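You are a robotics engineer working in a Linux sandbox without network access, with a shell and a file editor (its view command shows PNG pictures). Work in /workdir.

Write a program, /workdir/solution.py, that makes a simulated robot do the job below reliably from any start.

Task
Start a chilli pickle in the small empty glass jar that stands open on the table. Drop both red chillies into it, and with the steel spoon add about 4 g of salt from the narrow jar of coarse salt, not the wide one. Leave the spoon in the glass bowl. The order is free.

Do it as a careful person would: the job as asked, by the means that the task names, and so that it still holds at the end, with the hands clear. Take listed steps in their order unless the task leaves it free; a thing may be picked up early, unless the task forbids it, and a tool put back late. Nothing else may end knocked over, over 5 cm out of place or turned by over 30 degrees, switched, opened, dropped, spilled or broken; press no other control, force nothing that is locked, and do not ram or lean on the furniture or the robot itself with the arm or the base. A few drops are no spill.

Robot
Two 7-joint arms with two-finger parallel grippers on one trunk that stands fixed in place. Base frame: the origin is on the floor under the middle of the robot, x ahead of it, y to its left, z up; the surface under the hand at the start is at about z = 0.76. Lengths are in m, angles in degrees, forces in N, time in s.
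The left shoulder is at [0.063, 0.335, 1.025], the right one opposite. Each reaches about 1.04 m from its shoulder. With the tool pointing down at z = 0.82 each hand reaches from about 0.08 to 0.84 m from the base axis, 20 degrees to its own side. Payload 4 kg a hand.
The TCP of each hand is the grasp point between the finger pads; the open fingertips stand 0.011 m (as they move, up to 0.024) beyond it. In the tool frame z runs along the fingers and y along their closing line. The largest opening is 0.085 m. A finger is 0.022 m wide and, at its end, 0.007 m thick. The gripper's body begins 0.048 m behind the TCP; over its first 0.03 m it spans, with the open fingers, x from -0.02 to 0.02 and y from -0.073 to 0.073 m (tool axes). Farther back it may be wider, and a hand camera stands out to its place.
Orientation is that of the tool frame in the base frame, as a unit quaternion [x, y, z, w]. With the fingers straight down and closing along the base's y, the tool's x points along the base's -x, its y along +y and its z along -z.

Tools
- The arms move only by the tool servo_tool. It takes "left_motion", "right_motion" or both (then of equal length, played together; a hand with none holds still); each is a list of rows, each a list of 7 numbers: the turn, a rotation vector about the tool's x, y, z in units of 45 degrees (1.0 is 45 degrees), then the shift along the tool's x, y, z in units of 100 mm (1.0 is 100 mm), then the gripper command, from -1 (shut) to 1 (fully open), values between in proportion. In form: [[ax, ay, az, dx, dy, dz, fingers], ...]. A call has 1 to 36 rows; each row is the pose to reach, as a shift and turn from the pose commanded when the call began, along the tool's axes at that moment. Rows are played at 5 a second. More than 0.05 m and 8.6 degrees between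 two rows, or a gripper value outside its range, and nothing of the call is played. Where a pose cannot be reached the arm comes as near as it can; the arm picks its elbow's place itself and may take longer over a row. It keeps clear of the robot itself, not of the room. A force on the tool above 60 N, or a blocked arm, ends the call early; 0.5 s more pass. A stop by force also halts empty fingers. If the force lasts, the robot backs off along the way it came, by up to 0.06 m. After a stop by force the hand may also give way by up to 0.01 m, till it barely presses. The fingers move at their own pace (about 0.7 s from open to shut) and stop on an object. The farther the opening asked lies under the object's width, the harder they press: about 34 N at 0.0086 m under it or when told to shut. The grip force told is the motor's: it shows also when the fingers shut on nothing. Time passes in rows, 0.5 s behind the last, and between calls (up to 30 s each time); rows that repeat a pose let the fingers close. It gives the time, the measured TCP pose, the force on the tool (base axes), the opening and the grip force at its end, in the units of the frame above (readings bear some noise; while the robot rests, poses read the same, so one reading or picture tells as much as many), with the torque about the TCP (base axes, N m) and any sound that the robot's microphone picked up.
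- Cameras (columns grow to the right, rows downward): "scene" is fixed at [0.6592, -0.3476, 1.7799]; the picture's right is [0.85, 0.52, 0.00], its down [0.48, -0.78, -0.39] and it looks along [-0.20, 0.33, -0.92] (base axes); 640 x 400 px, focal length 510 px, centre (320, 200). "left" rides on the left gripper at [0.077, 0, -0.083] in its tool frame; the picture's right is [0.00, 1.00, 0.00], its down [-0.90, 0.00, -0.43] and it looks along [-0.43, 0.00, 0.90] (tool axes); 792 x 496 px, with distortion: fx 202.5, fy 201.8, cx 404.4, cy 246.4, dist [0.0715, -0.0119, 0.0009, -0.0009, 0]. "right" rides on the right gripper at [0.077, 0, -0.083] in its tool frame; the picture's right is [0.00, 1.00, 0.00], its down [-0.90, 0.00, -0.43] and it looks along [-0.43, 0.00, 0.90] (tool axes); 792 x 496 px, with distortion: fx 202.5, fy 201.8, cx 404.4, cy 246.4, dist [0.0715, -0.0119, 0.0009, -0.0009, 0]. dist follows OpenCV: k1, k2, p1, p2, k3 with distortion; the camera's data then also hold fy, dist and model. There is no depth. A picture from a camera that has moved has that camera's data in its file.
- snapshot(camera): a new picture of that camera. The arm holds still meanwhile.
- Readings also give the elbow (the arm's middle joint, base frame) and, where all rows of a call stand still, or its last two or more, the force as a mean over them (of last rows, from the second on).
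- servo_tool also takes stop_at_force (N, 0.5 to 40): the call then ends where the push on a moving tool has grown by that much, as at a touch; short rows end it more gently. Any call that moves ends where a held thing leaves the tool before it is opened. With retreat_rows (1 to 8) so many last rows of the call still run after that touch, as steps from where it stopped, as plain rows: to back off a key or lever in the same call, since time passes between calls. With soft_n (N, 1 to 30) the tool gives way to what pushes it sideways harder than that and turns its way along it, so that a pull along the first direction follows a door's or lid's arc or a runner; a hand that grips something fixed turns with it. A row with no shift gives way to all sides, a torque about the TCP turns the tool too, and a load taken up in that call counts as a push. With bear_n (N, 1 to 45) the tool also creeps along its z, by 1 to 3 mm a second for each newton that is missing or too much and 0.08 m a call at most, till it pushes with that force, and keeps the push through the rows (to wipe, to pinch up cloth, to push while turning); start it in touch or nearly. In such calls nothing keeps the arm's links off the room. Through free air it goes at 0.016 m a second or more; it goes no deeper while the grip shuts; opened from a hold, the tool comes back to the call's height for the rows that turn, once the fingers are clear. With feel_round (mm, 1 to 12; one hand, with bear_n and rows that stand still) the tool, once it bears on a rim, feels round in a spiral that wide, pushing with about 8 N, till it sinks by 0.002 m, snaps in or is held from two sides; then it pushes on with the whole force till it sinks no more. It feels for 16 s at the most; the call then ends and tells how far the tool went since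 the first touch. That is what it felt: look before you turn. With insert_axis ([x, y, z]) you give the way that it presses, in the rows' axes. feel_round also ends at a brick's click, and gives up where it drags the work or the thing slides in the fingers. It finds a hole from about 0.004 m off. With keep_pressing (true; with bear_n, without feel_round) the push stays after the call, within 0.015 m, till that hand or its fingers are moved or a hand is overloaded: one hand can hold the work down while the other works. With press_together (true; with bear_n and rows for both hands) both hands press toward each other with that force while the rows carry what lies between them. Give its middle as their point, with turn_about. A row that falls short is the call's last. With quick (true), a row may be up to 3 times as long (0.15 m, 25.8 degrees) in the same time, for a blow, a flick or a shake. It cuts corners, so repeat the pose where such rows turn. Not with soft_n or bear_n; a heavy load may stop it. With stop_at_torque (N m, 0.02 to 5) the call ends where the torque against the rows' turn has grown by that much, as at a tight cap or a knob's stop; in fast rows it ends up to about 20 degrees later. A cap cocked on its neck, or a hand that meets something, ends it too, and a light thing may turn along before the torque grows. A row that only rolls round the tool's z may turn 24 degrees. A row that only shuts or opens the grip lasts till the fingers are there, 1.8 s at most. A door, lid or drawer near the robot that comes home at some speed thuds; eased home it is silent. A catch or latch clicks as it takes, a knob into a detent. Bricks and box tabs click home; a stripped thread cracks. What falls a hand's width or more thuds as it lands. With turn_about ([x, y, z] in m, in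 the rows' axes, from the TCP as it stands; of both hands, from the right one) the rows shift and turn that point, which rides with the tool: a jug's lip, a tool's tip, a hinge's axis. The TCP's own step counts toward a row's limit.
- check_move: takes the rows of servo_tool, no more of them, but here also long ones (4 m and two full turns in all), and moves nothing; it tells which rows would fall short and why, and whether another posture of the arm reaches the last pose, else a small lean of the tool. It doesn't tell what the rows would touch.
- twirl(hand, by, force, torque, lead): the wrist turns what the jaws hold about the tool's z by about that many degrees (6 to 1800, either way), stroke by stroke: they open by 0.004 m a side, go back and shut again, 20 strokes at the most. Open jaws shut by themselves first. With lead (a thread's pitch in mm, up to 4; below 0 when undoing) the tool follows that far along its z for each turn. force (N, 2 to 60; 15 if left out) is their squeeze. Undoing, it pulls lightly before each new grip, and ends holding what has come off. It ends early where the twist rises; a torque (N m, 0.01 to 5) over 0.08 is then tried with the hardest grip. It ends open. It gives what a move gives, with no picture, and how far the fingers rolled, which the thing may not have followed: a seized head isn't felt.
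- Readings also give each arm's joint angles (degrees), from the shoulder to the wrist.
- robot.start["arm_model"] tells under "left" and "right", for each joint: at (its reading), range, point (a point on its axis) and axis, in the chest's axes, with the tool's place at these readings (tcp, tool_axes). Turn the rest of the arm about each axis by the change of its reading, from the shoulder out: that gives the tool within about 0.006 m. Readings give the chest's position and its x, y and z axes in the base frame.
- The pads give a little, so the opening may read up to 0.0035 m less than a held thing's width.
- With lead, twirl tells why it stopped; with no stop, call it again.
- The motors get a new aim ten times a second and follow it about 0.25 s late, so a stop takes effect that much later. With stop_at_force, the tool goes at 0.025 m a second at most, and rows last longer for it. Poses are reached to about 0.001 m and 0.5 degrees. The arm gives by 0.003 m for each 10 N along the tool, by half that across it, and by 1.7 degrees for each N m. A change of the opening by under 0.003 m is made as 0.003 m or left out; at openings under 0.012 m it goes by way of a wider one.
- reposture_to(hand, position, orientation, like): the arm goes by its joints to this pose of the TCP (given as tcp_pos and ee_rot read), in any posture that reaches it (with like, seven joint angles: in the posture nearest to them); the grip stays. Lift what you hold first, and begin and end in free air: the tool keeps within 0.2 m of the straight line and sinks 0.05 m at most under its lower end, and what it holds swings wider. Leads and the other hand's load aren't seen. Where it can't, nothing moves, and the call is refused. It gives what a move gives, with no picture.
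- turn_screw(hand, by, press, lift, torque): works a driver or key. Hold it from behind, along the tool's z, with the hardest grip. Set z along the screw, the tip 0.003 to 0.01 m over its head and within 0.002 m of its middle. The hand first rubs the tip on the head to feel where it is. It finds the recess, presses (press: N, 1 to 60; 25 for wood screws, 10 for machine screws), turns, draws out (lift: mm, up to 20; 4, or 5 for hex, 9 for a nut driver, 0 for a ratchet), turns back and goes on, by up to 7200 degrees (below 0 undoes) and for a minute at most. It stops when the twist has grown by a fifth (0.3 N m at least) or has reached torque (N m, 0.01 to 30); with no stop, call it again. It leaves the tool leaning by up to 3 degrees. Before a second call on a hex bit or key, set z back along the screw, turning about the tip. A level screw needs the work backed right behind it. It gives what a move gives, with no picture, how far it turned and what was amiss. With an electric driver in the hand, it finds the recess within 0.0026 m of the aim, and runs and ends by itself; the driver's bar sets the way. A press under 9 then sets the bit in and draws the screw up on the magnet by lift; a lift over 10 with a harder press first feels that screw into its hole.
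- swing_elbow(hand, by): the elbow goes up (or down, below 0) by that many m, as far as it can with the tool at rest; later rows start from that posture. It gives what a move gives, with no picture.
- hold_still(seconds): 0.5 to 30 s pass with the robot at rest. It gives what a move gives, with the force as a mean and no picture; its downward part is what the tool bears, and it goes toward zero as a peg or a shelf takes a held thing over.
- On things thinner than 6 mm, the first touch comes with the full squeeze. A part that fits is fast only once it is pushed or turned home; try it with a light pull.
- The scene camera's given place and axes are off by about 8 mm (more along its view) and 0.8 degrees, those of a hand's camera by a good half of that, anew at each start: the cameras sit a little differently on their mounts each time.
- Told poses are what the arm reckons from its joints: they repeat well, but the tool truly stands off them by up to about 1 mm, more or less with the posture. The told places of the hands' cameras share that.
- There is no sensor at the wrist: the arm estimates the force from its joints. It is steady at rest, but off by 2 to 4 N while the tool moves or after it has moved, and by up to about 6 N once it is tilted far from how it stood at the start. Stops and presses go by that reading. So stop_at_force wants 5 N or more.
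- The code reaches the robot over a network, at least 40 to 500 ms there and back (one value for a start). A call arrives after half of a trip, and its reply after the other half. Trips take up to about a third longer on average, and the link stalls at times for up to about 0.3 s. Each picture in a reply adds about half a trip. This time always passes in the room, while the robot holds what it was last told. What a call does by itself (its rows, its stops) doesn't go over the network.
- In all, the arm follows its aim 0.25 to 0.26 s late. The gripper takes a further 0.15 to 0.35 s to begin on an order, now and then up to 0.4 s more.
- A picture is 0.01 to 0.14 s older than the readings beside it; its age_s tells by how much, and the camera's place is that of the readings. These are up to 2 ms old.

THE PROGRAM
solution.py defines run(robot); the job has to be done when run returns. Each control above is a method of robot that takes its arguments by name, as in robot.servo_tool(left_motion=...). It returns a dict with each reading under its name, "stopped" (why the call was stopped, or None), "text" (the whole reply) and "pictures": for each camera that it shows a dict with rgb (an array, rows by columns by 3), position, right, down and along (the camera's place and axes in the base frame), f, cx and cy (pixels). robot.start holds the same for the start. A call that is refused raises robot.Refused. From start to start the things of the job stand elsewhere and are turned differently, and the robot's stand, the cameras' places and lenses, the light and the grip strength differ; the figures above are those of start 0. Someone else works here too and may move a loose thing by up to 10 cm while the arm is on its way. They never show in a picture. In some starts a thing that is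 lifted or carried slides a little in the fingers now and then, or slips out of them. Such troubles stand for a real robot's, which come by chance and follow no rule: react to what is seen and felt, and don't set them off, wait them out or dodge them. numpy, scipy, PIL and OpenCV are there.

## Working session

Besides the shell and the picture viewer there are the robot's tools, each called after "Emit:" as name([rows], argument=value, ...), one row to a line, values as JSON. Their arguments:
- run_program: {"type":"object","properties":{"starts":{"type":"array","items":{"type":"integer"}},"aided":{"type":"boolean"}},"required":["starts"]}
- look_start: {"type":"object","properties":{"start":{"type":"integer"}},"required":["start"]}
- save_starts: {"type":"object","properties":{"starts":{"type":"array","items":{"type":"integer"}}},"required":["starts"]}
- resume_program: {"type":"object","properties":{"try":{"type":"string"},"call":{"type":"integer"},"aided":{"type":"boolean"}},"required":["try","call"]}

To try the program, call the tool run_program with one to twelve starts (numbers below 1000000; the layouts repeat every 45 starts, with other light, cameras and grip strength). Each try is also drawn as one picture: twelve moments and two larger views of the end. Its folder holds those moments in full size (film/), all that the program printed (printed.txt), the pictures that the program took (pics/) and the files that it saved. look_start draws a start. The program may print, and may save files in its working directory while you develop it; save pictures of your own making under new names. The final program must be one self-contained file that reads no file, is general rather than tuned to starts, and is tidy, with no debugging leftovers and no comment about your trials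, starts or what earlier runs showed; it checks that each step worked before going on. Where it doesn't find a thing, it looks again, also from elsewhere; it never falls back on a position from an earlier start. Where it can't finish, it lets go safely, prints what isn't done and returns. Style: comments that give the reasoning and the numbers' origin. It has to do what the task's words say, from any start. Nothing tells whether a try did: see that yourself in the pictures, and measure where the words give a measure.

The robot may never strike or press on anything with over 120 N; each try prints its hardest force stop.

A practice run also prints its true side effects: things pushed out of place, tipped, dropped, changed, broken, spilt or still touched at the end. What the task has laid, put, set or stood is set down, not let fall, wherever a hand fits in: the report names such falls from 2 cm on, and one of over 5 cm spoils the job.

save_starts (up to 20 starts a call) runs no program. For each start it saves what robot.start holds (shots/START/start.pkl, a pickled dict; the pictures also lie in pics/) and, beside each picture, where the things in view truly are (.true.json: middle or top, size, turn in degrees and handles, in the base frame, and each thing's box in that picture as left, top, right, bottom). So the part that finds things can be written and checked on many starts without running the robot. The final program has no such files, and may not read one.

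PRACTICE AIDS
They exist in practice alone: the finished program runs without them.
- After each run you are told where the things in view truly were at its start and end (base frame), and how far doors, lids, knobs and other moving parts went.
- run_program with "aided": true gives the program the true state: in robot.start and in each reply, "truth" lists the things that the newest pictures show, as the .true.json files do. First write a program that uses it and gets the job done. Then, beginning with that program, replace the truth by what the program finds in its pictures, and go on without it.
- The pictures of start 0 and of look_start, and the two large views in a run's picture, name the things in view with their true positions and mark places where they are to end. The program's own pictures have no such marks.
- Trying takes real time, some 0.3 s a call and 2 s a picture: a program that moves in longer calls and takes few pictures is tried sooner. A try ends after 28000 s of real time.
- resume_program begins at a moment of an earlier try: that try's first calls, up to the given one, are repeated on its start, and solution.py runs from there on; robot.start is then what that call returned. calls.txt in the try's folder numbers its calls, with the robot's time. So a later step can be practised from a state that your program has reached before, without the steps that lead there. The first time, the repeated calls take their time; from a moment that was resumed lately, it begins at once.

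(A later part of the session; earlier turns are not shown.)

```bash
cd /workdir && cat src/00*.py src/10_geometry.py src/20_camera.py src/30_arms.py 2>/dev/null
```

```text
import itertools

import cv2
import numpy as np
from scipy import ndimage
from scipy.optimize import least_squares, minimize
from scipy.spatial.transform import Rotation

UP = np.array([0.0, 0.0, 1.0])
HANDS = ("left", "right")
TABLE = 0.76


def unit(v):
    v = np.asarray(v, float)
    return v / np.linalg.norm(v)


def heading(azimuth, dip=0.0):
    """Unit vector at that azimuth, dip degrees below the level."""
    a, d = np.radians(azimuth), np.radians(dip)
    return np.array([np.cos(a) * np.cos(d), np.sin(a) * np.cos(d), -np.sin(d)])


def azimuth_of(v):
    return float(np.degrees(np.arctan2(v[1], v[0])))


def dip_of(v):
    return float(np.degrees(np.arcsin(np.clip(-unit(v)[2], -1, 1))))


def wrap(degrees):
    return (degrees + 180.0) % 360.0 - 180.0


def turn(axis, degrees):
    return Rotation.from_rotvec(unit(axis) * np.radians(degrees)).as_matrix()


def axes(z, x):
    """Rotation whose third column is z and whose first is as near to x as can be."""
    z = unit(z)
    x = unit(np.asarray(x, float) - z * np.dot(x, z))
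    return np.column_stack([x, np.cross(z, x), z])


def pose(position=(0, 0, 0), rotation=np.eye(3)):
    T = np.eye(4)
    T[:3, :3], T[:3, 3] = rotation, position
    return T


def inverse(T):
    return pose(-T[:3, :3].T @ T[:3, 3], T[:3, :3].T)


def carry(T, points):
    return np.asarray(points, float) @ T[:3, :3].T + T[:3, 3]


def shifted(T, by):
    return pose(T[:3, 3] + by, T[:3, :3])


def swung(T, point, axis, degrees):
    """T turned about the line through point."""
    R = turn(axis, degrees)
    return pose(point + R @ (T[:3, 3] - point), R @ T[:3, :3])


def gap(A, B):
    """Distance (m) and angle (degrees) between two poses."""
    cos = (np.trace(A[:3, :3].T @ B[:3, :3]) - 1) / 2
    return np.linalg.norm(A[:3, 3] - B[:3, 3]), np.degrees(np.arccos(np.clip(cos, -1, 1)))


def line(A, B, step=0.04, swing=7.5):
    """Poses from A (left out) to B, no more than step and swing apart."""
    distance, angle = gap(A, B)
    n = max(1, int(np.ceil(max(distance / step, angle / swing))))
    spin = Rotation.from_matrix(A[:3, :3].T @ B[:3, :3]).as_rotvec()
    return [pose(A[:3, 3] + (B[:3, 3] - A[:3, 3]) * k / n,
                 A[:3, :3] @ Rotation.from_rotvec(spin * k / n).as_matrix()) for k in range(1, n + 1)]


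def route(poses, step=0.04, swing=7.5):
    return [T for A, B in zip(poses, poses[1:]) for T in line(A, B, step, swing)]


def circle(centre, radius, normal=UP, n=72):
    R = axes(normal, [0.36, 0.8, 0.48])
    t = np.arange(n) * 2 * np.pi / n
    return np.asarray(centre) + radius * (np.outer(np.cos(t), R[:, 0]) + np.outer(np.sin(t), R[:, 1]))


# ---------------------------------------------------------------- cameras

class Picture:
    """One picture with its camera. mount (shift and rotation vector, camera axes) is the
    correction to the told place; all pictures of a camera share the same array."""

    def __init__(self, data, mount, name):
        self.name, self.mount, self.rgb = name, mount, np.ascontiguousarray(data["rgb"])
        told = np.column_stack([data["right"], data["down"], data["along"]])
        self.told = pose(data["position"], Rotation.from_matrix(told).as_matrix())
        self.focal = np.array([data["f"], data.get("fy", data["f"])])
        self.centre = np.array([data["cx"], data["cy"]]) - 0.5
        self.dist = np.array(data.get("dist", np.zeros(5)), float)
        self.opening = 0.085
        self.cover = []         # balls (x, y, z, radius) round what the hand holds, where that is in the way

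    def place(self, mount=None):
        m = self.mount if mount is None else mount
        return self.told @ pose(m[:3], Rotation.from_rotvec(m[3:]).as_matrix())

    @property
    def eye(self):
        return self.place()[:3, 3]

    def project(self, points):
        c = carry(inverse(self.place()), points)
        x, y = np.moveaxis(c[..., :2] / np.maximum(c[..., 2:], 1e-4), -1, 0)
        r = np.minimum(x * x + y * y, 6.0)      # beyond the corners the polynomial folds back
        k1, k2, p1, p2 = self.dist[:4]
        g = 1 + k1 * r + k2 * r * r
        return np.stack([x * g + 2 * p1 * x * y + p2 * (r + 2 * x * x),
                         y * g + 2 * p2 * x * y + p1 * (r + 2 * y * y)], -1) * self.focal + self.centre

    def bearings(self, pixels):
        """Lines of sight in the camera's own axes."""
        seen = ((np.asarray(pixels, float) - self.centre) / self.focal).reshape(-1, 1, 2)
        flat = cv2.undistortPointsIter(seen, np.eye(3), self.dist, None, None, (1, 20, 0))[:, 0]
        return np.column_stack([flat, np.ones(len(flat))])

    def on_level(self, pixels, z):
        T = self.place()
        rays = self.bearings(pixels) @ T[:3, :3].T
        return T[:3, 3] + rays * ((z - T[2, 3]) / rays[:, 2])[:, None]

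    def sample(self, image, points):
        pixels = self.project(points).astype(np.float32)
        count = pixels.size // 2
        flat = np.resize(pixels, (-(-count // 512), 512, 2))        # remap takes no very long rows
        values = cv2.remap(image, flat, None, cv2.INTER_LINEAR).reshape((-1,) + image.shape[2:])
        return values[:count].reshape(pixels.shape[:-1] + image.shape[2:])

    def free(self):
        """1 where the picture shows the room and not the camera's own gripper. The outline is
        that of the fingers and their links, drawn a little too large."""
        mask = np.ones(self.rgb.shape[:2], np.uint8)
        k = self.opening / 0.085
        side = np.array([[0, 500], [0, 375 + 35 * (1 - k)], [-4 + 72 * k, 352], [-4 + 66 * k, 268], [32 + 76 * k, 268],
                         [70 + 70 * k, 312], [125 + 90 * k, 325 + 15 * k], [400, 470], [400, 500]])
        side[:, 0] = np.maximum(side[:, 0], 0)
        for sign in (-1, 1):
            cv2.fillPoly(mask, [np.int32(side * [sign, 1] + [self.centre[0], 0])], 0)
        for *centre, radius in self.cover:
            cv2.fillPoly(mask, [np.int32(self.project(circle(centre, radius, centre - self.eye, 16)))], 0)
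        return mask

    def shows(self, points):
        return self.sample(self.free().astype(np.float32), points) > 0.99

    def grain(self, points):
        """Size of a pixel at these points, on a level surface (mean of both directions)."""
        rays = np.asarray(points) - self.eye
        distance = np.linalg.norm(rays, axis=-1)
        return distance / self.focal[0] / np.sqrt(np.maximum(-rays[..., 2] / distance, 0.05))


class Grid:
    """Level raster in the base frame: rows run along x, columns along y."""

    def __init__(self, low, high, step):
        self.low, self.step = np.array(low[:2], float), step
        self.shape = tuple(int(round((b - a) / step)) + 1 for a, b in zip(low[:2], high[:2]))

    @classmethod
    def around(cls, centre, reach, step):
        return cls(np.array(centre[:2]) - reach, np.array(centre[:2]) + reach, step)

    def points(self, z):
        cells = np.moveaxis(np.indices(self.shape), 0, -1)
        return self.at(cells, z)

    def at(self, cells, z):
        xy = self.low + np.asarray(cells, float) * self.step
        return np.concatenate([xy, np.full(xy.shape[:-1] + (1,), z)], -1)

    def cell(self, points):
        return (np.asarray(points)[..., :2] - self.low) / self.step


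def blur(image, sigma):
    return cv2.GaussianBlur(image, (0, 0), sigma)


def peak(score):
    """Place of the highest value, to a fraction of a cell."""
    i, j = np.unravel_index(np.argmax(score), score.shape)
    place = np.array([i, j], float)
    if 0 < i < score.shape[0] - 1 and 0 < j < score.shape[1] - 1:
        for k, (a, b, c) in enumerate((score[i - 1:i + 2, j], score[i, j - 1:j + 2])):
            place[k] += 0.5 * (a - c) / min(a - 2 * b + c, -1e-9)
    return place, float(score[i, j])


def cloth_matches(a, b, reach):
    """Spots of the tablecloth seen in both pictures, as lines of sight in each. reach (cells)
    stays under half of the pattern's 4 cm repeat."""
    grid = Grid((0.15, -0.7), (1.25, 0.7), 0.002)
    points = grid.points(TABLE)
    grains = [p.grain(points) for p in (a, b)]
    usable = a.shows(points) & b.shows(points) & (np.maximum(*grains) < 0.0045)
    half = 13
    usable = cv2.erode(usable.astype(np.uint8), np.ones((2 * half + 7,) * 2, np.uint8), borderValue=0)
    usable[:half + reach + 1] = usable[-half - reach - 1:] = 0
    usable[:, :half + reach + 1] = usable[:, -half - reach - 1:] = 0
    if not usable.any():
        return None
    flat = [blur(p.sample(np.log(p.rgb[..., 1].astype(np.float32) + 12), points), 0.9) for p in (a, b)]
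    flat = [f - blur(f, 6) for f in flat]
    corners = cv2.goodFeaturesToTrack(flat[0], 150, 0.02, 12, mask=usable, blockSize=13)
    found = []
    for j, i in [] if corners is None else corners[:, 0].astype(int):
        w = half + reach
        score = cv2.matchTemplate(flat[1][i - w:i + w + 1, j - w:j + w + 1],
                                  flat[0][i - half:i + half + 1, j - half:j + half + 1], cv2.TM_CCOEFF_NORMED)
        place, best = peak(score)
        if best > 0.75 and np.abs(place - reach).max() < reach - 0.5:
            found.append([i, j, i + place[0] - reach, j + place[1] - reach, np.hypot(grains[0][i, j], grains[1][i, j])])
    if len(found) < 8:
        return None
    found = np.array(found)
    return (a, b, a.bearings(a.project(grid.at(found[:, :2], TABLE))),
            b.bearings(b.project(grid.at(found[:, 2:4], TABLE))), found[:, 4])


def calibrate(pictures, mounts):
    """Finds how each camera sits on its mount: with the right mounts, a spot of the cloth lies
    at the same place in all pictures. The priors are the told errors of the cameras. Returns the
    number of spots that agree."""
    names = sorted({p.name for p in pictures})
    spread = np.tile([0.003, 0.003, 0.006, 0.006, 0.006, 0.006], len(names))

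    def misfit(x, pairs):
        trial = dict(zip(names, (x * spread).reshape(-1, 6)))
        parts = [x]
        for a, b, seen_a, seen_b, size in pairs:
            spots = []
            for p, seen in ((a, seen_a), (b, seen_b)):
                T = p.place(trial[p.name])
                rays = seen @ T[:3, :3].T
                spots.append(T[:2, 3] + rays[:, :2] * ((TABLE - T[2, 3]) / rays[:, 2:]))
            error = (spots[0] - spots[1]) / (0.3 * size[:, None] + 0.0003)
            parts.append((error / (1 + np.sum(error ** 2, 1, keepdims=True) / 4) ** 0.35).ravel())
        return np.concatenate(parts)

    x = np.concatenate([mounts[n] for n in names]) / spread
    agreeing = 0
    for reach in (10, 4):
        pairs = [m for a, b in itertools.combinations(pictures, 2) for m in [cloth_matches(a, b, reach)] if m]
        if not pairs:
            break
        fit = least_squares(misfit, x, args=(pairs,), max_nfev=25)
        x = fit.x
        for n, m in zip(names, (x * spread).reshape(-1, 6)):
            mounts[n][:] = m
        agreeing = int(np.sum(np.hypot(*fit.fun[len(x):].reshape(-1, 2).T) < 1.2))
    return agreeing


# ---------------------------------------------------------------- the arms and what is in their way

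class Arm:
    """Kinematics of one arm from the told model. Every method works on a batch of postures."""

    def __init__(self, start, hand):
        model, chest = start["arm_model"][hand], np.array(start["chest position"])
        self.zero, self.limits = np.radians(model["at"]), np.radians(model["range"])
        self.points = np.array(model["point"]) + chest
        self.axes = np.array([unit(a) for a in model["axis"]])
        self.shoulder = self.points[1]
        self.tool = pose(np.array(model["tcp"]) + chest,
                         Rotation.from_matrix(np.array(model["tool_axes"]).T).as_matrix())
        self.twists = np.zeros((7, 4, 4))
        for twist, axis, point in zip(self.twists, self.axes, self.points):
            twist[:3, :3] = np.cross(axis, np.eye(3)).T
            twist[:3, 3] = -np.cross(axis, point)

    def forward(self, q):
        """Tool pose, and a point and the direction of each joint axis."""
        t = (q - self.zero)[..., None, None]
        links = np.eye(4) + np.sin(t) * self.twists + (1 - np.cos(t)) * (self.twists @ self.twists)
        for i in range(1, 7):
            links[..., i, :, :] = links[..., i - 1, :, :] @ links[..., i, :, :]
        R = links[..., :3, :3]
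        return (links[..., 6, :, :] @ self.tool, (R @ self.points[..., None])[..., 0] + links[..., :3, 3],
                (R @ self.axes[..., None])[..., 0])

    def approach(self, q, goal, rounds, frozen=()):
        """Least joint motion toward the goals, which is also how the robot follows its rows.
        Returns the postures and how far they fall short (m; a radian counts as 0.3 m)."""
        for k in range(rounds + 1):
            T, points, directions = self.forward(q)
            spin = Rotation.from_matrix(goal[:, :3, :3] @ T[:, :3, :3].transpose(0, 2, 1)).as_rotvec()
            error = np.hstack([goal[:, :3, 3] - T[:, :3, 3], 0.3 * spin])
            if k == rounds:
                return q, np.linalg.norm(error, axis=1)
            J = np.concatenate([np.cross(directions, T[:, None, :3, 3] - points), 0.3 * directions], 2)
            J[:, list(frozen)] = 0
            step = (J @ np.linalg.solve(J.transpose(0, 2, 1) @ J + 1e-4 * np.eye(6), error[..., None]))[..., 0]
            step *= np.minimum(1, 0.4 / (np.abs(step).max(1, keepdims=True) + 1e-9))
            q = np.clip(q + step, *self.limits.T)

    def follow(self, q, paths):
        """Postures and shortfalls along paths of tool poses; short paths wait at their end."""
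        postures, shortfalls = [], []
        for k in range(max(map(len, paths))):
            q, short = self.approach(q, np.array([p[min(k, len(p) - 1)] for p in paths]), 3)
            postures.append(q)
            shortfalls.append(short)
        return np.stack(postures, 1), np.stack(shortfalls, 1)

    def upright(self, goals):
        """For each goal the two postures with the elbow on top: wrist bent one way or the other."""
        goals = np.repeat(np.array(goals), 2, 0)
        upper, fore, hand = 0.421, 0.314, 0.31          # link lengths, from the told model
        wrist = goals[:, :3, 3] - hand * goals[:, :3, 2] - self.shoulder
        span = np.clip(np.linalg.norm(wrist, axis=1), 0.25, 0.73)
        q = np.zeros((len(goals), 7))
        q[:, 0] = -np.arctan2(wrist[:, 1], wrist[:, 0])
        q[:, 1] = (np.arctan2(np.hypot(wrist[:, 0], wrist[:, 1]), wrist[:, 2])
                   - np.arccos((upper ** 2 + span ** 2 - fore ** 2) / (2 * upper * span)))
        q[:, 3] = np.arccos((span ** 2 - upper ** 2 - fore ** 2) / (2 * upper * fore))
        # The three wrist joints are Euler angles about their axes as they stand at zero.
        T, _, directions = self.forward(q)
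        z, y = directions[:, 4], directions[:, 5]
        y = y - z * np.sum(y * z, 1, keepdims=True)
        B = np.stack([np.cross(y, z), y, z], 2)
        rest = B.transpose(0, 2, 1) @ goals[:, :3, :3] @ T[:, :3, :3].transpose(0, 2, 1) @ B
< truncated lines 343-356 >
..."The arm, the hand and its load as balls (x, y, z, radius). The hand's are measured from
        side views: fingers, knuckles, body, the camera, the boxes beside and behind it."""
        half = opening / 2
        hand = [(0, s * y, z, r) for s in (-1, 1) for y, z, r in
                ((half + 0.004, 0.005, 0.011), (half + 0.012, -0.02, 0.014), (0.03 + 0.55 * half, -0.055, 0.02))]
        hand += [(0, 0, -0.078, 0.028), (0, 0, -0.125, 0.039), (0, 0, -0.18, 0.038), (0, 0, -0.24, 0.041),
                 (0.082, 0, -0.097, 0.026), (-0.04, 0, -0.098, 0.022),
                 (0.065, 0.025, -0.152, 0.027), (0.065, -0.025, -0.152, 0.027)]
        hand = np.array(hand + list(load))
        T, points, _ = self.forward(q)
        centres = hand[:, :3] @ np.swapaxes(T[..., :3, :3], -1, -2) + T[..., None, :3, 3]
        shoulder, elbow, wrist = (points[..., i:i + 1, :] for i in (1, 3, 5))
        share = np.array([[0.25], [0.5], [0.75], [1.0]])
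        centres = np.concatenate([centres, elbow + share * (wrist - elbow), shoulder + share * (elbow - shoulder)], -2)
        radii = np.concatenate([hand[:, 3], [0.05, 0.05, 0.05, 0.056, 0.055, 0.055, 0.055, 0.062]])
        return np.concatenate([centres, np.broadcast_to(radii[:, None], centres.shape[:-1] + (1,))], -1)


class Room:
    """What stands on the table: a height map of everything that hides the cloth, and the glass
    things, which hide nothing, as upright cylinders (x, y, radius, top)."""
    UNSEEN = TABLE + 0.125      # where the cloth was not seen, something as tall as the jars may stand

    def __init__(self):
        self.grid = Grid((0.1, -0.8), (1.3, 0.8), 0.005)
        self.heights = np.full(self.grid.shape, self.UNSEEN)
        self.cloth = self.heights == TABLE          # where bare cloth was seen
        self.glass = {}

    def survey(self, pictures):
        """Where two pictures show the same piece of cloth, both lines of sight to it are free.
        The map holds the highest point that no such line passes through."""
        fine = Grid((0.1, -0.8), (1.3, 0.8), 0.0025)
        points = fine.points(TABLE)
        flats, usable = [], []
        for p in pictures:
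            flat = blur(p.sample(np.log(p.rgb[..., 1].astype(np.float32) + 12), points), 1.3)
            flats.append(flat - blur(flat, 5))
            usable.append(p.shows(points) & (p.grain(points) < 0.006))
        cloth = np.zeros((len(pictures),) + fine.shape, np.float32)
        for a, b in itertools.combinations(range(len(pictures)), 2):
            alike = 2 * blur(flats[a] * flats[b], 3) / (blur(flats[a] ** 2 + flats[b] ** 2, 3) + 0.0004)
            same = cv2.morphologyEx(np.uint8((alike > 0.75) & usable[a] & usable[b]), cv2.MORPH_OPEN, np.ones((7, 7)))
            cloth[[a, b]] += same
        levels = np.arange(TABLE + 0.01, self.UNSEEN, 0.01)
        solid = np.ones((len(levels),) + self.grid.shape, bool)
        for layer, z in zip(solid, levels):
            for p, seen in zip(pictures, cloth):
                cells = fine.cell(p.eye + (self.grid.points(z) - p.eye) * (p.eye[2] - TABLE) / (p.eye[2] - z))
                layer &= cv2.remap(seen, np.float32(cells[..., 1]), np.float32(cells[..., 0]), cv2.INTER_NEAREST) == 0
        # What floats was only hidden: a thing stands on the table, and overhangs its foot by 15 mm at most.
        solid = ndimage.binary_opening(solid, np.ones((1, 3, 3)))
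        standing = solid & ndimage.maximum_filter(np.logical_and.accumulate(solid), (1, 7, 7))
        self.heights = np.max(np.where(standing, levels[:, None, None] + 0.005, TABLE), 0)
        self.cloth = self.heights == TABLE

    def clear(self, centre, radius):
        self.heights[np.linalg.norm(self.grid.points(0)[..., :2] - centre[:2], axis=-1) < radius] = TABLE

    def open_up(self, centre, radius):
        """Round a small thing on open cloth, what counts as unseen is the air beyond the table's edge."""
        parts = ndimage.label(self.heights > TABLE)[0]
        unseen = np.isin(parts, parts[self.heights > self.UNSEEN - 0.005])
        self.heights[unseen & (np.linalg.norm(self.grid.points(0)[..., :2] - centre[:2], axis=-1) < radius)] = TABLE

    def height(self, points):
        cells = np.rint(self.grid.cell(points)).astype(int)
        return self.heights[tuple(np.clip(cells[..., k], 0, self.grid.shape[k] - 1) for k in (0, 1))]

    def crowding(self, balls, margin, skip=()):
        """How deep (m) the balls, grown by margin, reach into things, at the worst."""
        centres, radii = balls[..., :3], balls[..., 3] + margin
        worst = np.zeros(radii.shape)
        low = centres[..., 2] - radii < self.UNSEEN
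        c, r = centres[low], radii[low]
        deep = np.zeros(len(r))
        underside = np.vstack([-UP, circle(-0.55 * UP, 0.83, n=8)])
        for direction in underside:
            points = c + r[:, None] * direction
            top = self.height(points)
            deep = np.maximum(deep, np.where(top > TABLE, top, TABLE - margin - 0.006) - points[:, 2])
        deep = np.minimum(deep, 0.012)          # the map is coarse and errs on the tall side
        for name, (x, y, radius, top) in self.glass.items():
            if name not in skip:
                outside = np.hypot(c[:, 0] - x, c[:, 1] - y) - radius
                above = c[:, 2] - top
                away = np.where(np.maximum(outside, above) > 0,
                                np.hypot(np.maximum(outside, 0), np.maximum(above, 0)), np.maximum(outside, above))
                deep = np.maximum(deep, r - away)
        worst[low] = deep
        return worst


class GiveUp(Exception):
    """A step cannot be done; the text says why."""


class Hands:
    """The robot: its readings, its pictures, and moves that are checked against the model first."""

    def __init__(self, robot):
        self.robot, self.now = robot, robot.start
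        self.arms = {h: Arm(robot.start, h) for h in HANDS}
        self.aim = {h: self.tool(h) for h in HANDS}
        self.grip = {h: 1.0 for h in HANDS}
        self.load = {h: [] for h in HANDS}
        self.mounts = {name: np.zeros(6) for name in HANDS}
        self.room = Room()

    def tool(self, hand):
        return pose(self.now[hand + "_tcp_pos"], Rotation.from_quat(self.now[hand + "_ee_rot"]).as_matrix())

    def joints(self, hand):
        return np.radians(self.now[hand + "_joint angles"])

    def opening(self, hand):
        return self.now[hand + "_gripper_width"]

    def picture(self, camera, reply=None):
        reply = reply or self.robot.snapshot(camera=camera)
        picture = Picture(reply["pictures"][camera], self.mounts[camera], camera)
        picture.opening, picture.tool = self.opening(camera), self.tool(camera)
        return picture

    def play(self, hand, path, opening=None, **options):
        """Runs the tool through these poses. Returns whether it got to the last one."""
        if opening is not None:
            self.grip[hand] = float(np.clip(opening / 0.0425 - 1, -1, 1))
        for first in range(0, len(path), 36):
            part = path[first:first + 36]
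            steps = [inverse(self.aim[hand]) @ T for T in part]
            rows = [[*map(float, Rotation.from_matrix(S[:3, :3]).as_rotvec() / (np.pi / 4)),
                     *map(float, S[:3, 3] / 0.1), self.grip[hand]] for S in steps]
            self.now = self.robot.servo_tool(**{hand + "_motion": rows}, **options)
            distance, angle = gap(part[-1], self.tool(hand))
            # Rows count from the commanded pose, which becomes the measured one after a stop.
            reached = not self.now["stopped"] and distance < 0.005 and angle < 2.5
            self.aim[hand] = part[-1] if reached else self.tool(hand)
            if not reached:
                return False
        return True

    def move(self, hand, *poses, step=0.04, swing=7.5, **options):
        return self.play(hand, route([self.aim[hand], *poses], step, swing), **options)

    def fingers(self, hand, opening):
        """A row that only works the fingers lasts till they are there."""
        self.play(hand, [self.aim[hand]], opening)
        return self.opening(hand)

    def costs(self, hand, postures, shortfalls, opening, skip):
        """One number for each way through these postures; over 100 it must not be taken."""
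        arm, other = self.arms[hand], HANDS[1 - HANDS.index(hand)]
        balls = arm.balls(postures, opening, self.load[hand])
        fixed = self.arms[other].balls(self.joints(other), self.opening(other), self.load[other])
        if other in skip:
            fixed = fixed[:0]
        # The arms' own posts and the mast between them, as seen in the scene picture.
        posts = [(x, y, z, 0.05) for x, y in ((0.06, 0.33), (0.06, -0.33), (-0.02, 0)) for z in (0.8, 0.88, 0.96)]
        fixed = np.vstack([fixed, posts, [(-0.02, 0, z, 0.04) for z in np.arange(1.04, 1.6, 0.08)]])
        moving = balls[..., :-4, :]
        flat = moving.reshape(-1, 4)
        apart = np.sqrt(np.maximum(np.sum(flat[:, :3] ** 2, 1)[:, None] + np.sum(fixed[:, :3] ** 2, 1)
                                   - 2 * flat[:, :3] @ fixed[:, :3].T, 0)) - flat[:, 3:] - fixed[:, 3]
        apart = apart.min(1).reshape(len(postures), -1).min(1)
        deep = self.room.crowding(balls, 0.012, skip).max(1)
        jerk = np.degrees(np.abs(np.diff(postures, axis=1, prepend=postures[:, :1]))).max((1, 2))
        return (arm.strain(postures).max(1) + arm.strain(postures[:, -1]) + 1000 * (shortfalls.max(1) > 0.003)
                + np.sum((deep / 0.003) ** 2, 1) + 200 * (deep.max(1) > 0.0121)
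                + (np.maximum(0, 0.02 - apart) / 0.003) ** 2 + (np.maximum(0, jerk - 18) / 10) ** 2)

    def rank(self, hand, options, opening=None, skip=()):
        """options are (penalty, key poses). Tries each from the elbow-up postures at its first pose;
        returns (cost, index, posture) of those that can be done, best first."""
        arm = self.arms[hand]
        starts = arm.upright([keys[0] for _, keys in options])
        paths = [[keys[0]] + route(keys, 0.04, 12) for _, keys in options for _ in range(2)]
        cost = self.costs(hand, *arm.follow(starts, paths), opening or self.opening(hand), skip)
        total = cost + np.repeat([penalty for penalty, _ in options], 2)
        return [(total[k], k // 2, starts[k]) for k in np.argsort(total) if cost[k] < 100]

    def reach(self, hand, options, opening=None, skip=(), steady=False, step=0.045, swing=8.0):
        """Brings the tool to the first pose of the best option and returns that option's index.
        Ways there are straight or by the joints, and arched more or less; steady allows only
        straight ones, which keep a load level."""
        arm, here, q = self.arms[hand], self.aim[hand], self.joints(hand)
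        width = opening or self.opening(hand)
        ranked = self.rank(hand, options, opening, skip)
        if not ranked:
            raise GiveUp("the %s hand has no clear way to the place" % hand)
        ways = []
        for _, index, goal in ranked[:10]:
            first = options[index][1][0]
            shapes = [line(here, first, 0.02, 4)]
            if not steady:
                shapes.append(list(arm.forward(np.linspace(q, goal, 40)[1:-1])[0]) + [first])
            for shape, arch in itertools.product(shapes, (0, 0.06, 0.13)):
                rise = arch * np.minimum(1, 5 * np.minimum(s := np.linspace(0, 1, len(shape) + 1)[1:], 1 - s))
                ways.append((index, thin([here] + [shifted(T, UP * z) for T, z in zip(shape, rise)], step, swing)))
        postures, shortfalls = arm.follow(np.tile(q, (len(ways), 1)), [way for _, way in ways])
        cost = self.costs(hand, postures, shortfalls, width, skip)
        # With the elbow raised on arrival, what comes after depends only on which way the wrist is bent.
        after = {(index, goal[5] > 0): total for total, index, goal in ranked}
        total = cost + 1000 * (cost >= 100) + [after.get((index, end[5] > 0), 1000) + 0.03 * len(way)
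                                              for (index, way), end in zip(ways, postures[:, -1])]
        index, way = ways[int(np.argmin(total))]
        if total.min() < (1000 if steady else ranked[0][0] + 12):
            if not self.play(hand, way, opening):
                raise GiveUp("the %s hand did not get through" % hand)
            self.raise_elbow(hand)
            if steady or self.can(hand, options[index][1], skip):
                return index
        elif steady:
            raise GiveUp("the %s hand has no level way to the place" % hand)
        self.change_posture(hand, options[ranked[0][1]][1][0], ranked[0][2], opening)
        return ranked[0][1]

    def can(self, hand, keys, skip=()):
        """Whether the tool can go through these poses from the present posture."""
        way = self.arms[hand].follow(self.joints(hand)[None], [route([self.aim[hand], *keys], 0.04, 12)])
        return self.costs(hand, *way, self.opening(hand), skip)[0] < 100

    def raise_elbow(self, hand):
        """Following the tool lets the elbow drift aside, and the more so the further it has drifted."""
        arm = self.arms[hand]
        elbows = arm.forward(np.vstack([arm.upright([self.aim[hand]])[0], self.joints(hand)]))[1][:, 3]
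        if elbows[0, 2] - elbows[1, 2] > 0.015:
            self.now = self.robot.swing_elbow(hand=hand, by=float(elbows[0, 2] - elbows[1, 2]))
            DEBUG('   elbow', hand, (elbows[0] - elbows[1]).round(3), np.degrees(self.joints(hand)).round(), gap(self.aim[hand], self.tool(hand)), self.now['time_s'])

    def change_posture(self, hand, target, goal, opening):
        """Goes by the joints, high above everything, where following the tool ends in a bad posture."""
        arm = self.arms[hand]
        lift = UP * max(0, 1.05 - self.aim[hand][2, 3])
        if lift[2] > 0.01:
            self.move(hand, shifted(self.aim[hand], lift))
        high = shifted(target, UP * max(0, 1.05 - target[2, 3]))
        like = arm.follow(goal[None], [line(target, high)])[0][0, -1]
        try:
            self.now = self.robot.reposture_to(
                hand=hand, position=high[:3, 3].tolist(), like=np.degrees(like).tolist(),
                orientation=Rotation.from_matrix(high[:3, :3]).as_quat().tolist())
        except self.robot.Refused as refusal:
            raise GiveUp("the %s arm cannot change its posture (%s)" % (hand, refusal))
        self.aim[hand] = self.tool(hand)
        if not self.move(hand, target, opening=opening):
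            raise GiveUp("the %s hand did not get through" % hand)


def thin(poses, step, swing):
    """As few rows as step and swing allow along these poses (the first is left out)."""
    fine = route(poses, step / 4, swing / 4)
    rows, last = [], poses[0]
    for T, following in zip(fine, fine[1:]):
        distance, angle = gap(last, following)
        if distance > step or angle > swing:
            rows.append(last := T)
    return rows + [poses[-1]]
```

```bash
cd /workdir && sed -n 62,85p src/30_arms.py; cat src/40_seeing.py src/45_spoon.py src/47_jar.py src/48_salt.py
```

```text
        q[:, 1] = (np.arctan2(np.hypot(wrist[:, 0], wrist[:, 1]), wrist[:, 2])
                   - np.arccos((upper ** 2 + span ** 2 - fore ** 2) / (2 * upper * span)))
        q[:, 3] = np.arccos((span ** 2 - upper ** 2 - fore ** 2) / (2 * upper * fore))
        # The three wrist joints are Euler angles about their axes as they stand at zero.
        T, _, directions = self.forward(q)
        z, y = directions[:, 4], directions[:, 5]
        y = y - z * np.sum(y * z, 1, keepdims=True)
        B = np.stack([np.cross(y, z), y, z], 2)
        rest = B.transpose(0, 2, 1) @ goals[:, :3, :3] @ T[:, :3, :3].transpose(0, 2, 1) @ B
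        side = np.tile([1.0, -1.0], len(goals) // 2)
        q[:, 4] = np.arctan2(side * rest[:, 1, 2], side * rest[:, 0, 2])
        q[:, 5] = side * np.arccos(np.clip(rest[:, 2, 2], -1, 1))
        q[:, 6] = np.arctan2(side * rest[:, 2, 1], -side * rest[:, 2, 0]) * np.sign(np.sum(z * directions[:, 6], 1))
        return self.approach(np.clip(q, *self.limits.T), goals, 6)[0]

    def strain(self, q):
        """Cost of a posture: joints near their ends, the arm nearly stretched, the elbow swung aside."""
        room = np.degrees(np.minimum(q - self.limits[:, 0], self.limits[:, 1] - q))
        stretched = np.maximum(0, 30 - np.degrees(q[..., 3])) / 20
        return np.sum((np.maximum(0, 14 - room) / 8) ** 2, -1) + stretched ** 2 + (q[..., 2] / 1.3) ** 2

    def balls(self, q, opening, load):
        """The arm, the hand and its load as balls (x, y, z, radius). The hand's are measured from
        side views: fingers, knuckles, body, the camera, the boxes beside and behind it."""


# ---------------------------------------------------------------- finding the things

# Radius and height of the dark line that each vessel's rim draws, and the radius of its body.
RIMS = {"empty jar": (0.0344, 0.878, 0.040), "salt jar": (0.0305, 0.8835, 0.0375), "glass bowl": (0.0638, 0.8114, 0.065)}
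BED = 0.797                 # height of the salt's surface in the standing jar
POD_RADIUS = 0.0045
WORKTOP = np.array([0.72, 0.0]), 0.6        # middle and half width of the part of the table that is in reach


def shade(picture):
    """Log brightness in the mix of colours in which the cloth's red and white nearly cancel,
    so that what darkens the cloth stands out."""
    return np.log(picture.rgb.astype(np.float32) + 8) @ np.float32([3.0, -1.4, -0.6])


def slid(image, rows, columns):
    """Each cell gets the value that lies so many cells on."""
    return cv2.warpAffine(image, np.float32([[1, 0, columns], [0, 1, rows]]), image.shape[::-1],
                          flags=cv2.INTER_LINEAR | cv2.WARP_INVERSE_MAP)


def ring_votes(picture, grid, radius, z):
    """For a ring round each cell: the share of it that shows as a thin dark line (0 to 1), and
    the weight of that finding, which grows with sharpness and with how much of the ring is in view."""
    points = grid.points(z)
    pixel = picture.grain(points)
    weight = (picture.shows(points) * np.minimum(1, 0.0017 / pixel) ** 2).astype(np.float32)
    flat = blur(picture.sample(blur(shade(picture), 0.5), points), 0.0011 / grid.step)
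    scale = (0.002 / grid.step) ** 2
    xx, yy, xy = (cv2.Sobel(flat, cv2.CV_32F, a, b, scale=scale / 4) for a, b in ((0, 2), (2, 0), (1, 1)))
    votes, total = np.zeros((2,) + grid.shape, np.float32)
    for c, s, _ in circle((0, 0, 0), 1, n=48).astype(np.float32):
        across = c * c * xx + 2 * c * s * xy + s * s * yy
        along = xx + yy - across
        dark = np.clip((across - np.abs(along)) / 0.08, -0.5, 1)       # clipped, so a strong edge counts no more
        votes += slid(dark * weight, c * radius / grid.step, s * radius / grid.step)
        total += slid(weight, c * radius / grid.step, s * radius / grid.step)
    return votes / 48, total / 48


def ring_score(pictures, grid, name):
    """Mean over the pictures; a ring at another height shows in one of them at the most."""
    votes, total = np.sum([ring_votes(p, grid, *RIMS[name][:2]) for p in pictures], 0)
    return votes / (total + 0.25)


def find_vessel(pictures, name, near, reach, apart=()):
    """The best place for that vessel's rim within reach of near, and its score: about 0.5 for the
    real one, under 0.25 for chance. The salt jar must also show its white salt."""
    grid = Grid.around(near, reach + RIMS[name][0] + 0.006, 0.001 if reach < 0.05 else 0.002)
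    points = grid.points(BED)
    score = ring_score(pictures, grid, name) * (np.abs(points[..., :2] - near[:2]).max(-1) <= reach)
    if name == "salt jar":
        white = np.clip((0.5 - fused(pictures, [redness(p) for p in pictures], points)) / 0.3, 0, 1)
        score *= 0.4 + 0.6 * blur(white, 0.01 / grid.step)
    for other in apart:
        score[np.linalg.norm(points[..., :2] - other[:2], axis=-1) < 0.06] = 0
    cell, best = peak(score)
    return grid.at(cell, RIMS[name][1]), best


def redness(picture):
    """How much redder than grey each pixel is, in units of the cloth's range in this picture:
    0 for its palest threads, 1 for its reddest. That takes out the camera's colour cast."""
    red = np.log(picture.rgb.astype(np.float32) + 8) @ np.float32([1, -1, 0])
    points = Grid((0.25, -0.45), (1.1, 0.4), 0.005).points(TABLE)
    cloth = picture.sample(red, points)[picture.shows(points)]
    cloth = cloth[cloth > 0.02] if np.sum(cloth > 0.02) > 500 else np.array([0.1, 0.75])
    pale, deep = np.percentile(cloth, [8, 88])
    return (red - pale) / (deep - pale)


def fused(pictures, images, points):
    """Mean of the pictures' values at these points, with the sharper ones counting more."""
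    weights = [p.shows(points) * (0.002 / p.grain(points)) ** 3 for p in pictures]
    values = [p.sample(image, points) for p, image in zip(pictures, images)]
    return np.float32(np.sum(np.multiply(weights, values), 0) / (sum(weights) + 1e-6))


def find_chillies(pictures, grid):
    """Red pods, reddest first: about 70 by 9 mm and twice as red as the cloth, which the dark spikes
    of pepper are not. Each comes as a pose on its middle, x along it; from afar they blur to 17 mm."""
    points = grid.points(TABLE + POD_RADIUS + 0.0015)
    red = blur(fused(pictures, [redness(p) for p in pictures], points), 0.001 / grid.step)
    parts = ndimage.label(cv2.morphologyEx(np.uint8(red > 1.55), cv2.MORPH_CLOSE, np.ones((3, 3))))[0]
    pods = []
    for k in 1 + np.flatnonzero(np.bincount(parts.ravel())[1:] * grid.step ** 2 > 0.00015):
        body, strength = points[parts == k], np.percentile(red[parts == k], 80)
        centre = body.mean(0)
        axis = np.linalg.svd(body - centre, full_matrices=False)[2][0]
        side = np.cross(UP, axis)
        s, t = (body - centre) @ axis, (body - centre) @ side
        bend = np.polyfit(s, t, 2)
        length, width = np.ptp(s), 3.5 * np.std(t - np.polyval(bend, s))
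        if 0.035 < length < 0.1 and width < 0.025: DEBUG('   cand', centre.round(3), 'len %.3f w %.4f str %.2f' % (length, width, strength))
        if 0.048 < length < 0.09 and width < 0.02 and strength > 1.95:
            middle = centre + bend[2] * side - 0.0015 * UP
            pods.append((strength, pose(middle, axes(UP, axis + bend[1] * side))))
    return [pod for _, pod in sorted(pods, key=lambda found: -found[0])]


# The spoon's frame: origin at the handle's end, z along the handle, x toward the hollow side.
# Rows: distance from the end, half width, height over the handle's plane.
# The bowl is an ellipse of 56 by 37 mm, a little narrower toward the tip.
SPOON = np.array([[0, 0, 0], [2, 3, 0], [5, 4.5, 0], [10, 5.7, 0], [18, 6.5, 0], [35, 6.5, 0], [70, 5.8, 0], [85, 4.2, 0],
                  [98, 3, -1.5], [108, 4, -4]] + [[140 + 28 * np.cos(t), 18.5 * np.sin(t) * (1 - 0.065 * np.cos(t)), -4]
                                                  for t in np.linspace(2.8, 0, 18)]) / 1000
SPOON_SLOPE = 24.4          # of the handle, when the spoon leans on the glass bowl's rim
SPOON_OVERHANG = 0.0585     # how far the handle then sticks out beyond that rim


def spoon_outline(first, last, step=0.0035):
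    """Points on the edge of that stretch of the spoon, and the directions out of it."""
    ring = np.vstack([SPOON[:, ::-1], (SPOON[:, ::-1] * [1, -1, 1])[::-1]])
    run = np.concatenate([[0], np.cumsum(np.linalg.norm(np.diff(ring, axis=0), axis=1))])
    at = np.arange(0.001, run[-1], step)
    edge, ahead = (np.column_stack([np.interp(at + d, run, c) for c in ring.T]) for d in (0, 0.001))
    out = np.cross(ahead - edge, [1, 0, 0])
    keep = (first <= edge[:, 2]) & (edge[:, 2] <= last)
    return edge[keep], (out / np.linalg.norm(out, axis=1, keepdims=True))[keep]


def steel_features(picture):
    """Redness, log brightness, and whether the gripper is in the way."""
    return np.dstack([blur(redness(picture), 0.6), blur(np.log(picture.rgb[..., 0].astype(np.float32) + 8), 0.6),
                      picture.free().astype(np.float32)])


def outline_score(pictures, features, poses, outline, spread=0.0):
    """How well a steel shape fits at each pose, up to 1: grey inside, and either redder outside or
    a step in brightness. Steel mirrors the room, so it may be the darker or the lighter side."""
    edge, out = outline
    score, count = np.zeros((2, len(poses)))
    for p, feature in zip(pictures, features):
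        reach = max(spread, 0.0005, 1.1 * np.linalg.norm(carry(poses[0], edge.mean(0)) - p.eye) / p.focal[0])
        inner, outer = (p.sample(feature, (edge + d * out) @ poses[:, :3, :3].transpose(0, 2, 1) + poses[:, None, :3, 3])
                        for d in (-min(reach, 0.003), reach))
        seen = (inner[..., 2] * outer[..., 2] > 0.99) * min(1, 0.002 / reach + spread / 0.004)
        grey = np.clip((0.55 - inner[..., 0]) / 0.4, 0, 1)
        step = np.tanh((outer[..., 0] - inner[..., 0]) / 0.4) + np.tanh(np.abs(outer[..., 1] - inner[..., 1]) / 0.5)
        score += np.mean(seen * grey * step / 2, 1)
        count += np.mean(seen, 1)
    return score / (count + 0.15)


def climb(score, start, spread, rounds=6, tries=160):
    """Best parameters near start, by sampling ever closer round the best ones so far."""
    random = np.random.default_rng(0)
    best, spread = np.array(start, float), np.array(spread, float)
    for _ in range(rounds):
        trials = np.vstack([best, best + spread * random.standard_normal((tries, len(best)))])
        top = trials[np.argsort(-score(trials))[:tries // 12]]
        best, spread = top[:4].mean(0), 0.3 * spread + 0.8 * top.std(0)
    return best, float(score(best[None])[0])


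def spoon_poses(x):
    """Poses from rows of: the handle's end (3), the azimuth it points to, its slope."""
    turns = Rotation.from_euler("ZY", np.column_stack([x[:, 3] + 180, x[:, 4]]), degrees=True).as_matrix()
    poses = np.tile(np.eye(4), (len(x), 1, 1))
    poses[:, :3, :3], poses[:, :3, 3] = turns @ axes([1, 0, 0], UP), x[:, :3]
    return poses


def leaning(bowl, x):
    """Poses of a spoon that leans in the bowl, from rows of: the azimuth where it lies on the rim,
    its skew from that radius, how far it sticks out, its slope, its lift off the rim."""
    radius = RIMS["glass bowl"][0]
    rim = np.array([bowl[0], bowl[1], 0.8157]) + radius * heading(x[:, 0], 0 * x[:, 0]).T + np.outer(x[:, 4], UP)
    end = rim + x[:, 2:3] * heading(x[:, 0] + x[:, 1], -x[:, 3]).T
    return spoon_poses(np.column_stack([end, x[:, 0] + x[:, 1], x[:, 3]]))


def find_leaning_spoon(pictures, bowl):
    features = [steel_features(p) for p in pictures]
    handle, whole = spoon_outline(0, 0.075), spoon_outline(0, 0.125)
    guesses = np.array(list(itertools.product(range(0, 360, 3), range(-30, 31, 5), (0.05, 0.06, 0.07), [SPOON_SLOPE], [0])))
    guess = guesses[np.argmax(outline_score(pictures, features, leaning(bowl, guesses), handle, 0.003))]
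    usual, range_of = np.array([SPOON_OVERHANG, SPOON_SLOPE, 0]), np.array([0.02, 3, 0.002])

    def score(x):
        return (outline_score(pictures, features, leaning(bowl, x), whole)
                - 0.01 * np.sum(((x[:, 2:] - usual) / range_of) ** 2, 1))

    best, fit = climb(score, guess, [1.5, 3, 0.005, 1, 0.0007])
    DEBUG('   spoon', best.round(4), round(fit, 2))
    return leaning(bowl, best[None])[0], fit


def held_spoon_poses(x):
    """Poses in the tool frame from rows of: the handle's end (3), pitch and yaw. The flat pads
    leave the spoon free to slide and pitch, and little else."""
    poses = np.tile(np.eye(4), (len(x), 1, 1))
    poses[:, :3, :3], poses[:, :3, 3] = Rotation.from_euler("YX", x[:, 3:], degrees=True).as_matrix(), x[:, :3]
    return poses


def fit_held_spoon(picture, tool, guess, close=False):
    """The spoon's pose in the hand whose tool is at that pose, and how well it fits. That hand's own
    camera finds a spoon that has pitched far, but sees it end on; the other's, from close by, shows its bowl exactly."""
    features = [steel_features(picture)]
    outline = spoon_outline(0.115, 1, 0.0015) if close else spoon_outline(0.05, 1)
    usual = np.array([*guess[:3, 3], *Rotation.from_matrix(guess[:3, :3]).as_euler("YXZ", degrees=True)[:2]])
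    loose = np.array([0.001, 0.0005, 0.003, 1.5, 1.0] if close else [0.002, 0.0005, 0.003, 8, 0.5])

    def score(x, spread=0.0):
        return (outline_score([picture], features, tool @ held_spoon_poses(x), outline, spread)
                - 0.004 * np.sum(((x - usual) / loose) ** 2, 1))

    best, _ = climb(lambda x: score(x, 0.0015), usual, loose, rounds=3, tries=600)
    best, fit = climb(score, best, np.minimum(loose / 3, 1))
    DEBUG('   held spoon', close, best.round(4), round(fit, 2), carry(held_spoon_poses(best[None])[0], (-0.004, 0, 0.168)).round(4))
    return held_spoon_poses(best[None])[0], fit


# The salt jar's frame: origin in the middle of its mouth, z up its axis, x away from the hand.
JAR_HEIGHT = 0.1225
# Seen from the hand that holds it, the glass draws dark lines along the rim, the far side of the
# neck's foot and the near side of the shoulder. Rows: radius, depth under the rim, from and to (degrees).
JAR_LINES = ((0.0303, 0, -180, 180), (0.029, 0.0145, -80, 80), (0.0362, 0.027, 125, 235))
JAR_RIM_EDGES = ((0.0313, 0, -180, 180), (0.028, 0, -180, 180))


def held_jar_poses(x):
    """Poses in the tool frame from rows of: the mouth (3) and the axis' lean back toward the hand."""
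    poses = np.tile(np.eye(4), (len(x), 1, 1))
    poses[:, :3, :3] = Rotation.from_euler("Y", x[:, 3], degrees=True).as_matrix() @ axes([1, 0, 0], [0, 0, 1])
    poses[:, :3, 3] = x[:, :3]
    return poses


def fit_held_jar(picture, guess):
    """The jar's pose in the hand, from that hand's own picture, and how well it fits (up to 1)."""
    grey = np.log(picture.rgb.astype(np.float32).mean(2) + 10)
    dark = np.tanh((blur(grey, 6) - blur(grey, 1.8)) / 0.25)
    slope = np.dstack([cv2.Sobel(blur(grey, 1), cv2.CV_32F, a, b, scale=1 / 8) for a, b in ((1, 0), (0, 1))])

    def arcs(x, rows, ahead=0.0):
        points = np.array([r * heading(np.linspace(a, b, 48) + ahead, np.zeros(48)).T - d * UP for r, d, a, b in rows])
        poses = (picture.tool @ held_jar_poses(x))[:, None]
        return points @ poses[..., :3, :3].swapaxes(-1, -2) + poses[..., None, :3, 3]

    def lines(x):
        return picture.sample(dark, arcs(x, JAR_LINES)).mean((1, 2))

    def edges(x):
        points = arcs(x, JAR_RIM_EDGES)
        run = picture.project(arcs(x, JAR_RIM_EDGES, 1.0)) - picture.project(points)
        run /= np.linalg.norm(run, axis=-1, keepdims=True)
        g = picture.sample(slope, points)
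        across, along = np.abs(g[..., 0] * run[..., 1] - g[..., 1] * run[..., 0]), np.abs(np.sum(g * run, -1))
        return np.tanh((across - 2 * along) / 0.12).mean((1, 2))

    # A jar that slides turns about the pads, which lie at the TCP, and moves along its axis or out of them.
    lean = np.degrees(np.arctan2(-guess[2, 2], guess[0, 2]))
    trials = np.array([[*turn([0, 1, 0], more) @ (guess[:3, 3] + up * guess[:3, 2] + out * guess[:3, 0]), lean + more]
                       for more in np.arange(-16, 16.1, 1) for up in np.arange(-0.022, 0.0101, 0.001)
                       for out in np.arange(-0.006, 0.0061, 0.002)])
    starts, rough = [[*guess[:3, 3], lean]], lines(trials)
    for _ in range(6):
        starts.append(trials[np.argmax(rough)])
        rough[np.all(np.abs(trials - starts[-1]) < [0.0015, 1, 0.0015, 2.5], 1)] = -1

    def score(x):
        return (edges(x) + lines(x)) / 2

    fits = [climb(score, start, [0.0007, 0.0007, 0.0007, 1.2], tries=120) for start in starts]
    fits = [climb(score, start, [0.0005, 0.0003, 0.0005, 1.0], tries=120) for start, _ in fits]
    best, fit = max(fits, key=lambda found: found[1])
    DEBUG('   held jar', best.round(4), round(fit, 2), [round(f, 2) for _, f in fits])
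    return held_jar_poses(best[None])[0], fit


JAR_FLOOR = 0.768           # height of the grains on the floor of the standing jar


def disc(diameter):
    return cv2.getStructuringElement(cv2.MORPH_ELLIPSE, (diameter, diameter))


def salt_in_jar(picture, rim):
    """Grams on the jar's floor, seen from above. So little lies in one layer, and its grains are
    greyer and brighter than the cloth under the glass. In red the cloth is nearly even, so that
    colour gives the light that falls there."""
    grid = Grid.around(rim, 0.045, 0.00025)
    points = grid.points(JAR_FLOOR)
    floor = np.linalg.norm(points[..., :2] - rim[:2], axis=-1) < 0.0368
    bright = np.log(picture.sample(picture.rgb[..., 0].astype(np.float32), points) + 8)
    red = picture.sample(redness(picture), points)
    salt = red < -0.05
    for _ in range(3):
        cloth = np.float32(floor & (cv2.dilate(np.uint8(salt), disc(7)) == 0))
        over = bright - blur(bright * cloth, 24) / (blur(cloth, 24) + 1e-9)
        salt = (over - 0.75 * red > 0.27) | (red < -0.17)
    # Closing takes in the shaded facets; opening takes out the cloth's pale threads.
    salt = cv2.morphologyEx(cv2.morphologyEx(np.uint8(salt & floor), cv2.MORPH_CLOSE, disc(3)), cv2.MORPH_OPEN, disc(7))
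    if DEBUG: picture.mask = salt
    # A small grain covers 10 square mm. Those that lie alone tell how far this picture's blur moves all edges.
    cell = 1000 * grid.step
    areas = np.bincount(ndimage.label(salt)[0].ravel())[1:] * cell ** 2
    alone = areas[(6 < areas) & (areas < 20)]
    small = np.median(alone) if len(alone) > 3 else 10
    edge = cell * sum(cv2.arcLength(c, True) for c in cv2.findContours(salt, cv2.RETR_LIST, cv2.CHAIN_APPROX_NONE)[0])
    area = areas[areas > 0.62 * small].sum() - edge * (np.sqrt(small) - np.sqrt(10)) / np.sqrt(np.pi)
    return float(0.008 * area)          # 0.08 g for a small grain, 0.33 g for a big one of 43 square mm


def salt_on_spoon(picture, spoon, heaped):
    """Grams in the spoon's bowl, from close by, good to about a fifth. Bare steel is smooth but for
    one long highlight; only among grains do edges run two ways at once."""
    cell = 0.2
    middle = carry(spoon, (-0.005, 0, 0.148))
    facing = axes(middle - picture.eye, spoon[:3, 2])
    points = middle + (np.moveaxis(np.indices((260, 220)), 0, -1) - [130, 110]) @ facing[:, :2].T * cell / 1000
    outline = np.zeros(picture.rgb.shape[:2], np.uint8)
    cv2.fillPoly(outline, [np.int32(np.rint(picture.project(carry(spoon, spoon_outline(0.12, 1, 0.001)[0]))))], 1)
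    bowl = picture.sample(outline, points)
    inner = np.float32(cv2.erode(bowl, disc(13)))
    a, b = np.gradient(blur(np.log(picture.sample(picture.rgb.astype(np.float32).mean(2), points) + 70), 1.8))
    size = np.hypot(a, b)
    noise = np.percentile(np.abs(a - blur(a, 6))[40:110, 60:160], 60)       # the bowl's rear half is mostly bare
    a, b = (np.clip((size - 3 * noise - 0.001) / 0.006, 0, 1) * g / (size + 1e-9) * inner for g in (a, b))
    aa, bb, ab = (blur(g, 4.5) / (blur(inner, 4.5) + 1e-3) for g in (a * a, b * b, a * b))
    corners = (aa + bb) / 2 - np.hypot((aa - bb) / 2, ab)
    salt = ndimage.binary_fill_holes(cv2.morphologyEx(np.uint8(corners > 0.06) * bowl, cv2.MORPH_CLOSE, disc(15)))
    salt = cv2.erode(np.uint8(salt) | 1 - bowl, disc(7)) & bowl
    area = salt.sum() * cell ** 2
    if DEBUG: picture.mask, picture.points, picture.area = salt, points, area
    # The heap grows higher as it grows wider: 430 square mm weigh 4.3 g as scooped, 3.4 g once tipped level.
    return float(0.0038 * area + (1.45e-5 if heaped else 0.95e-5) * area ** 2)
```

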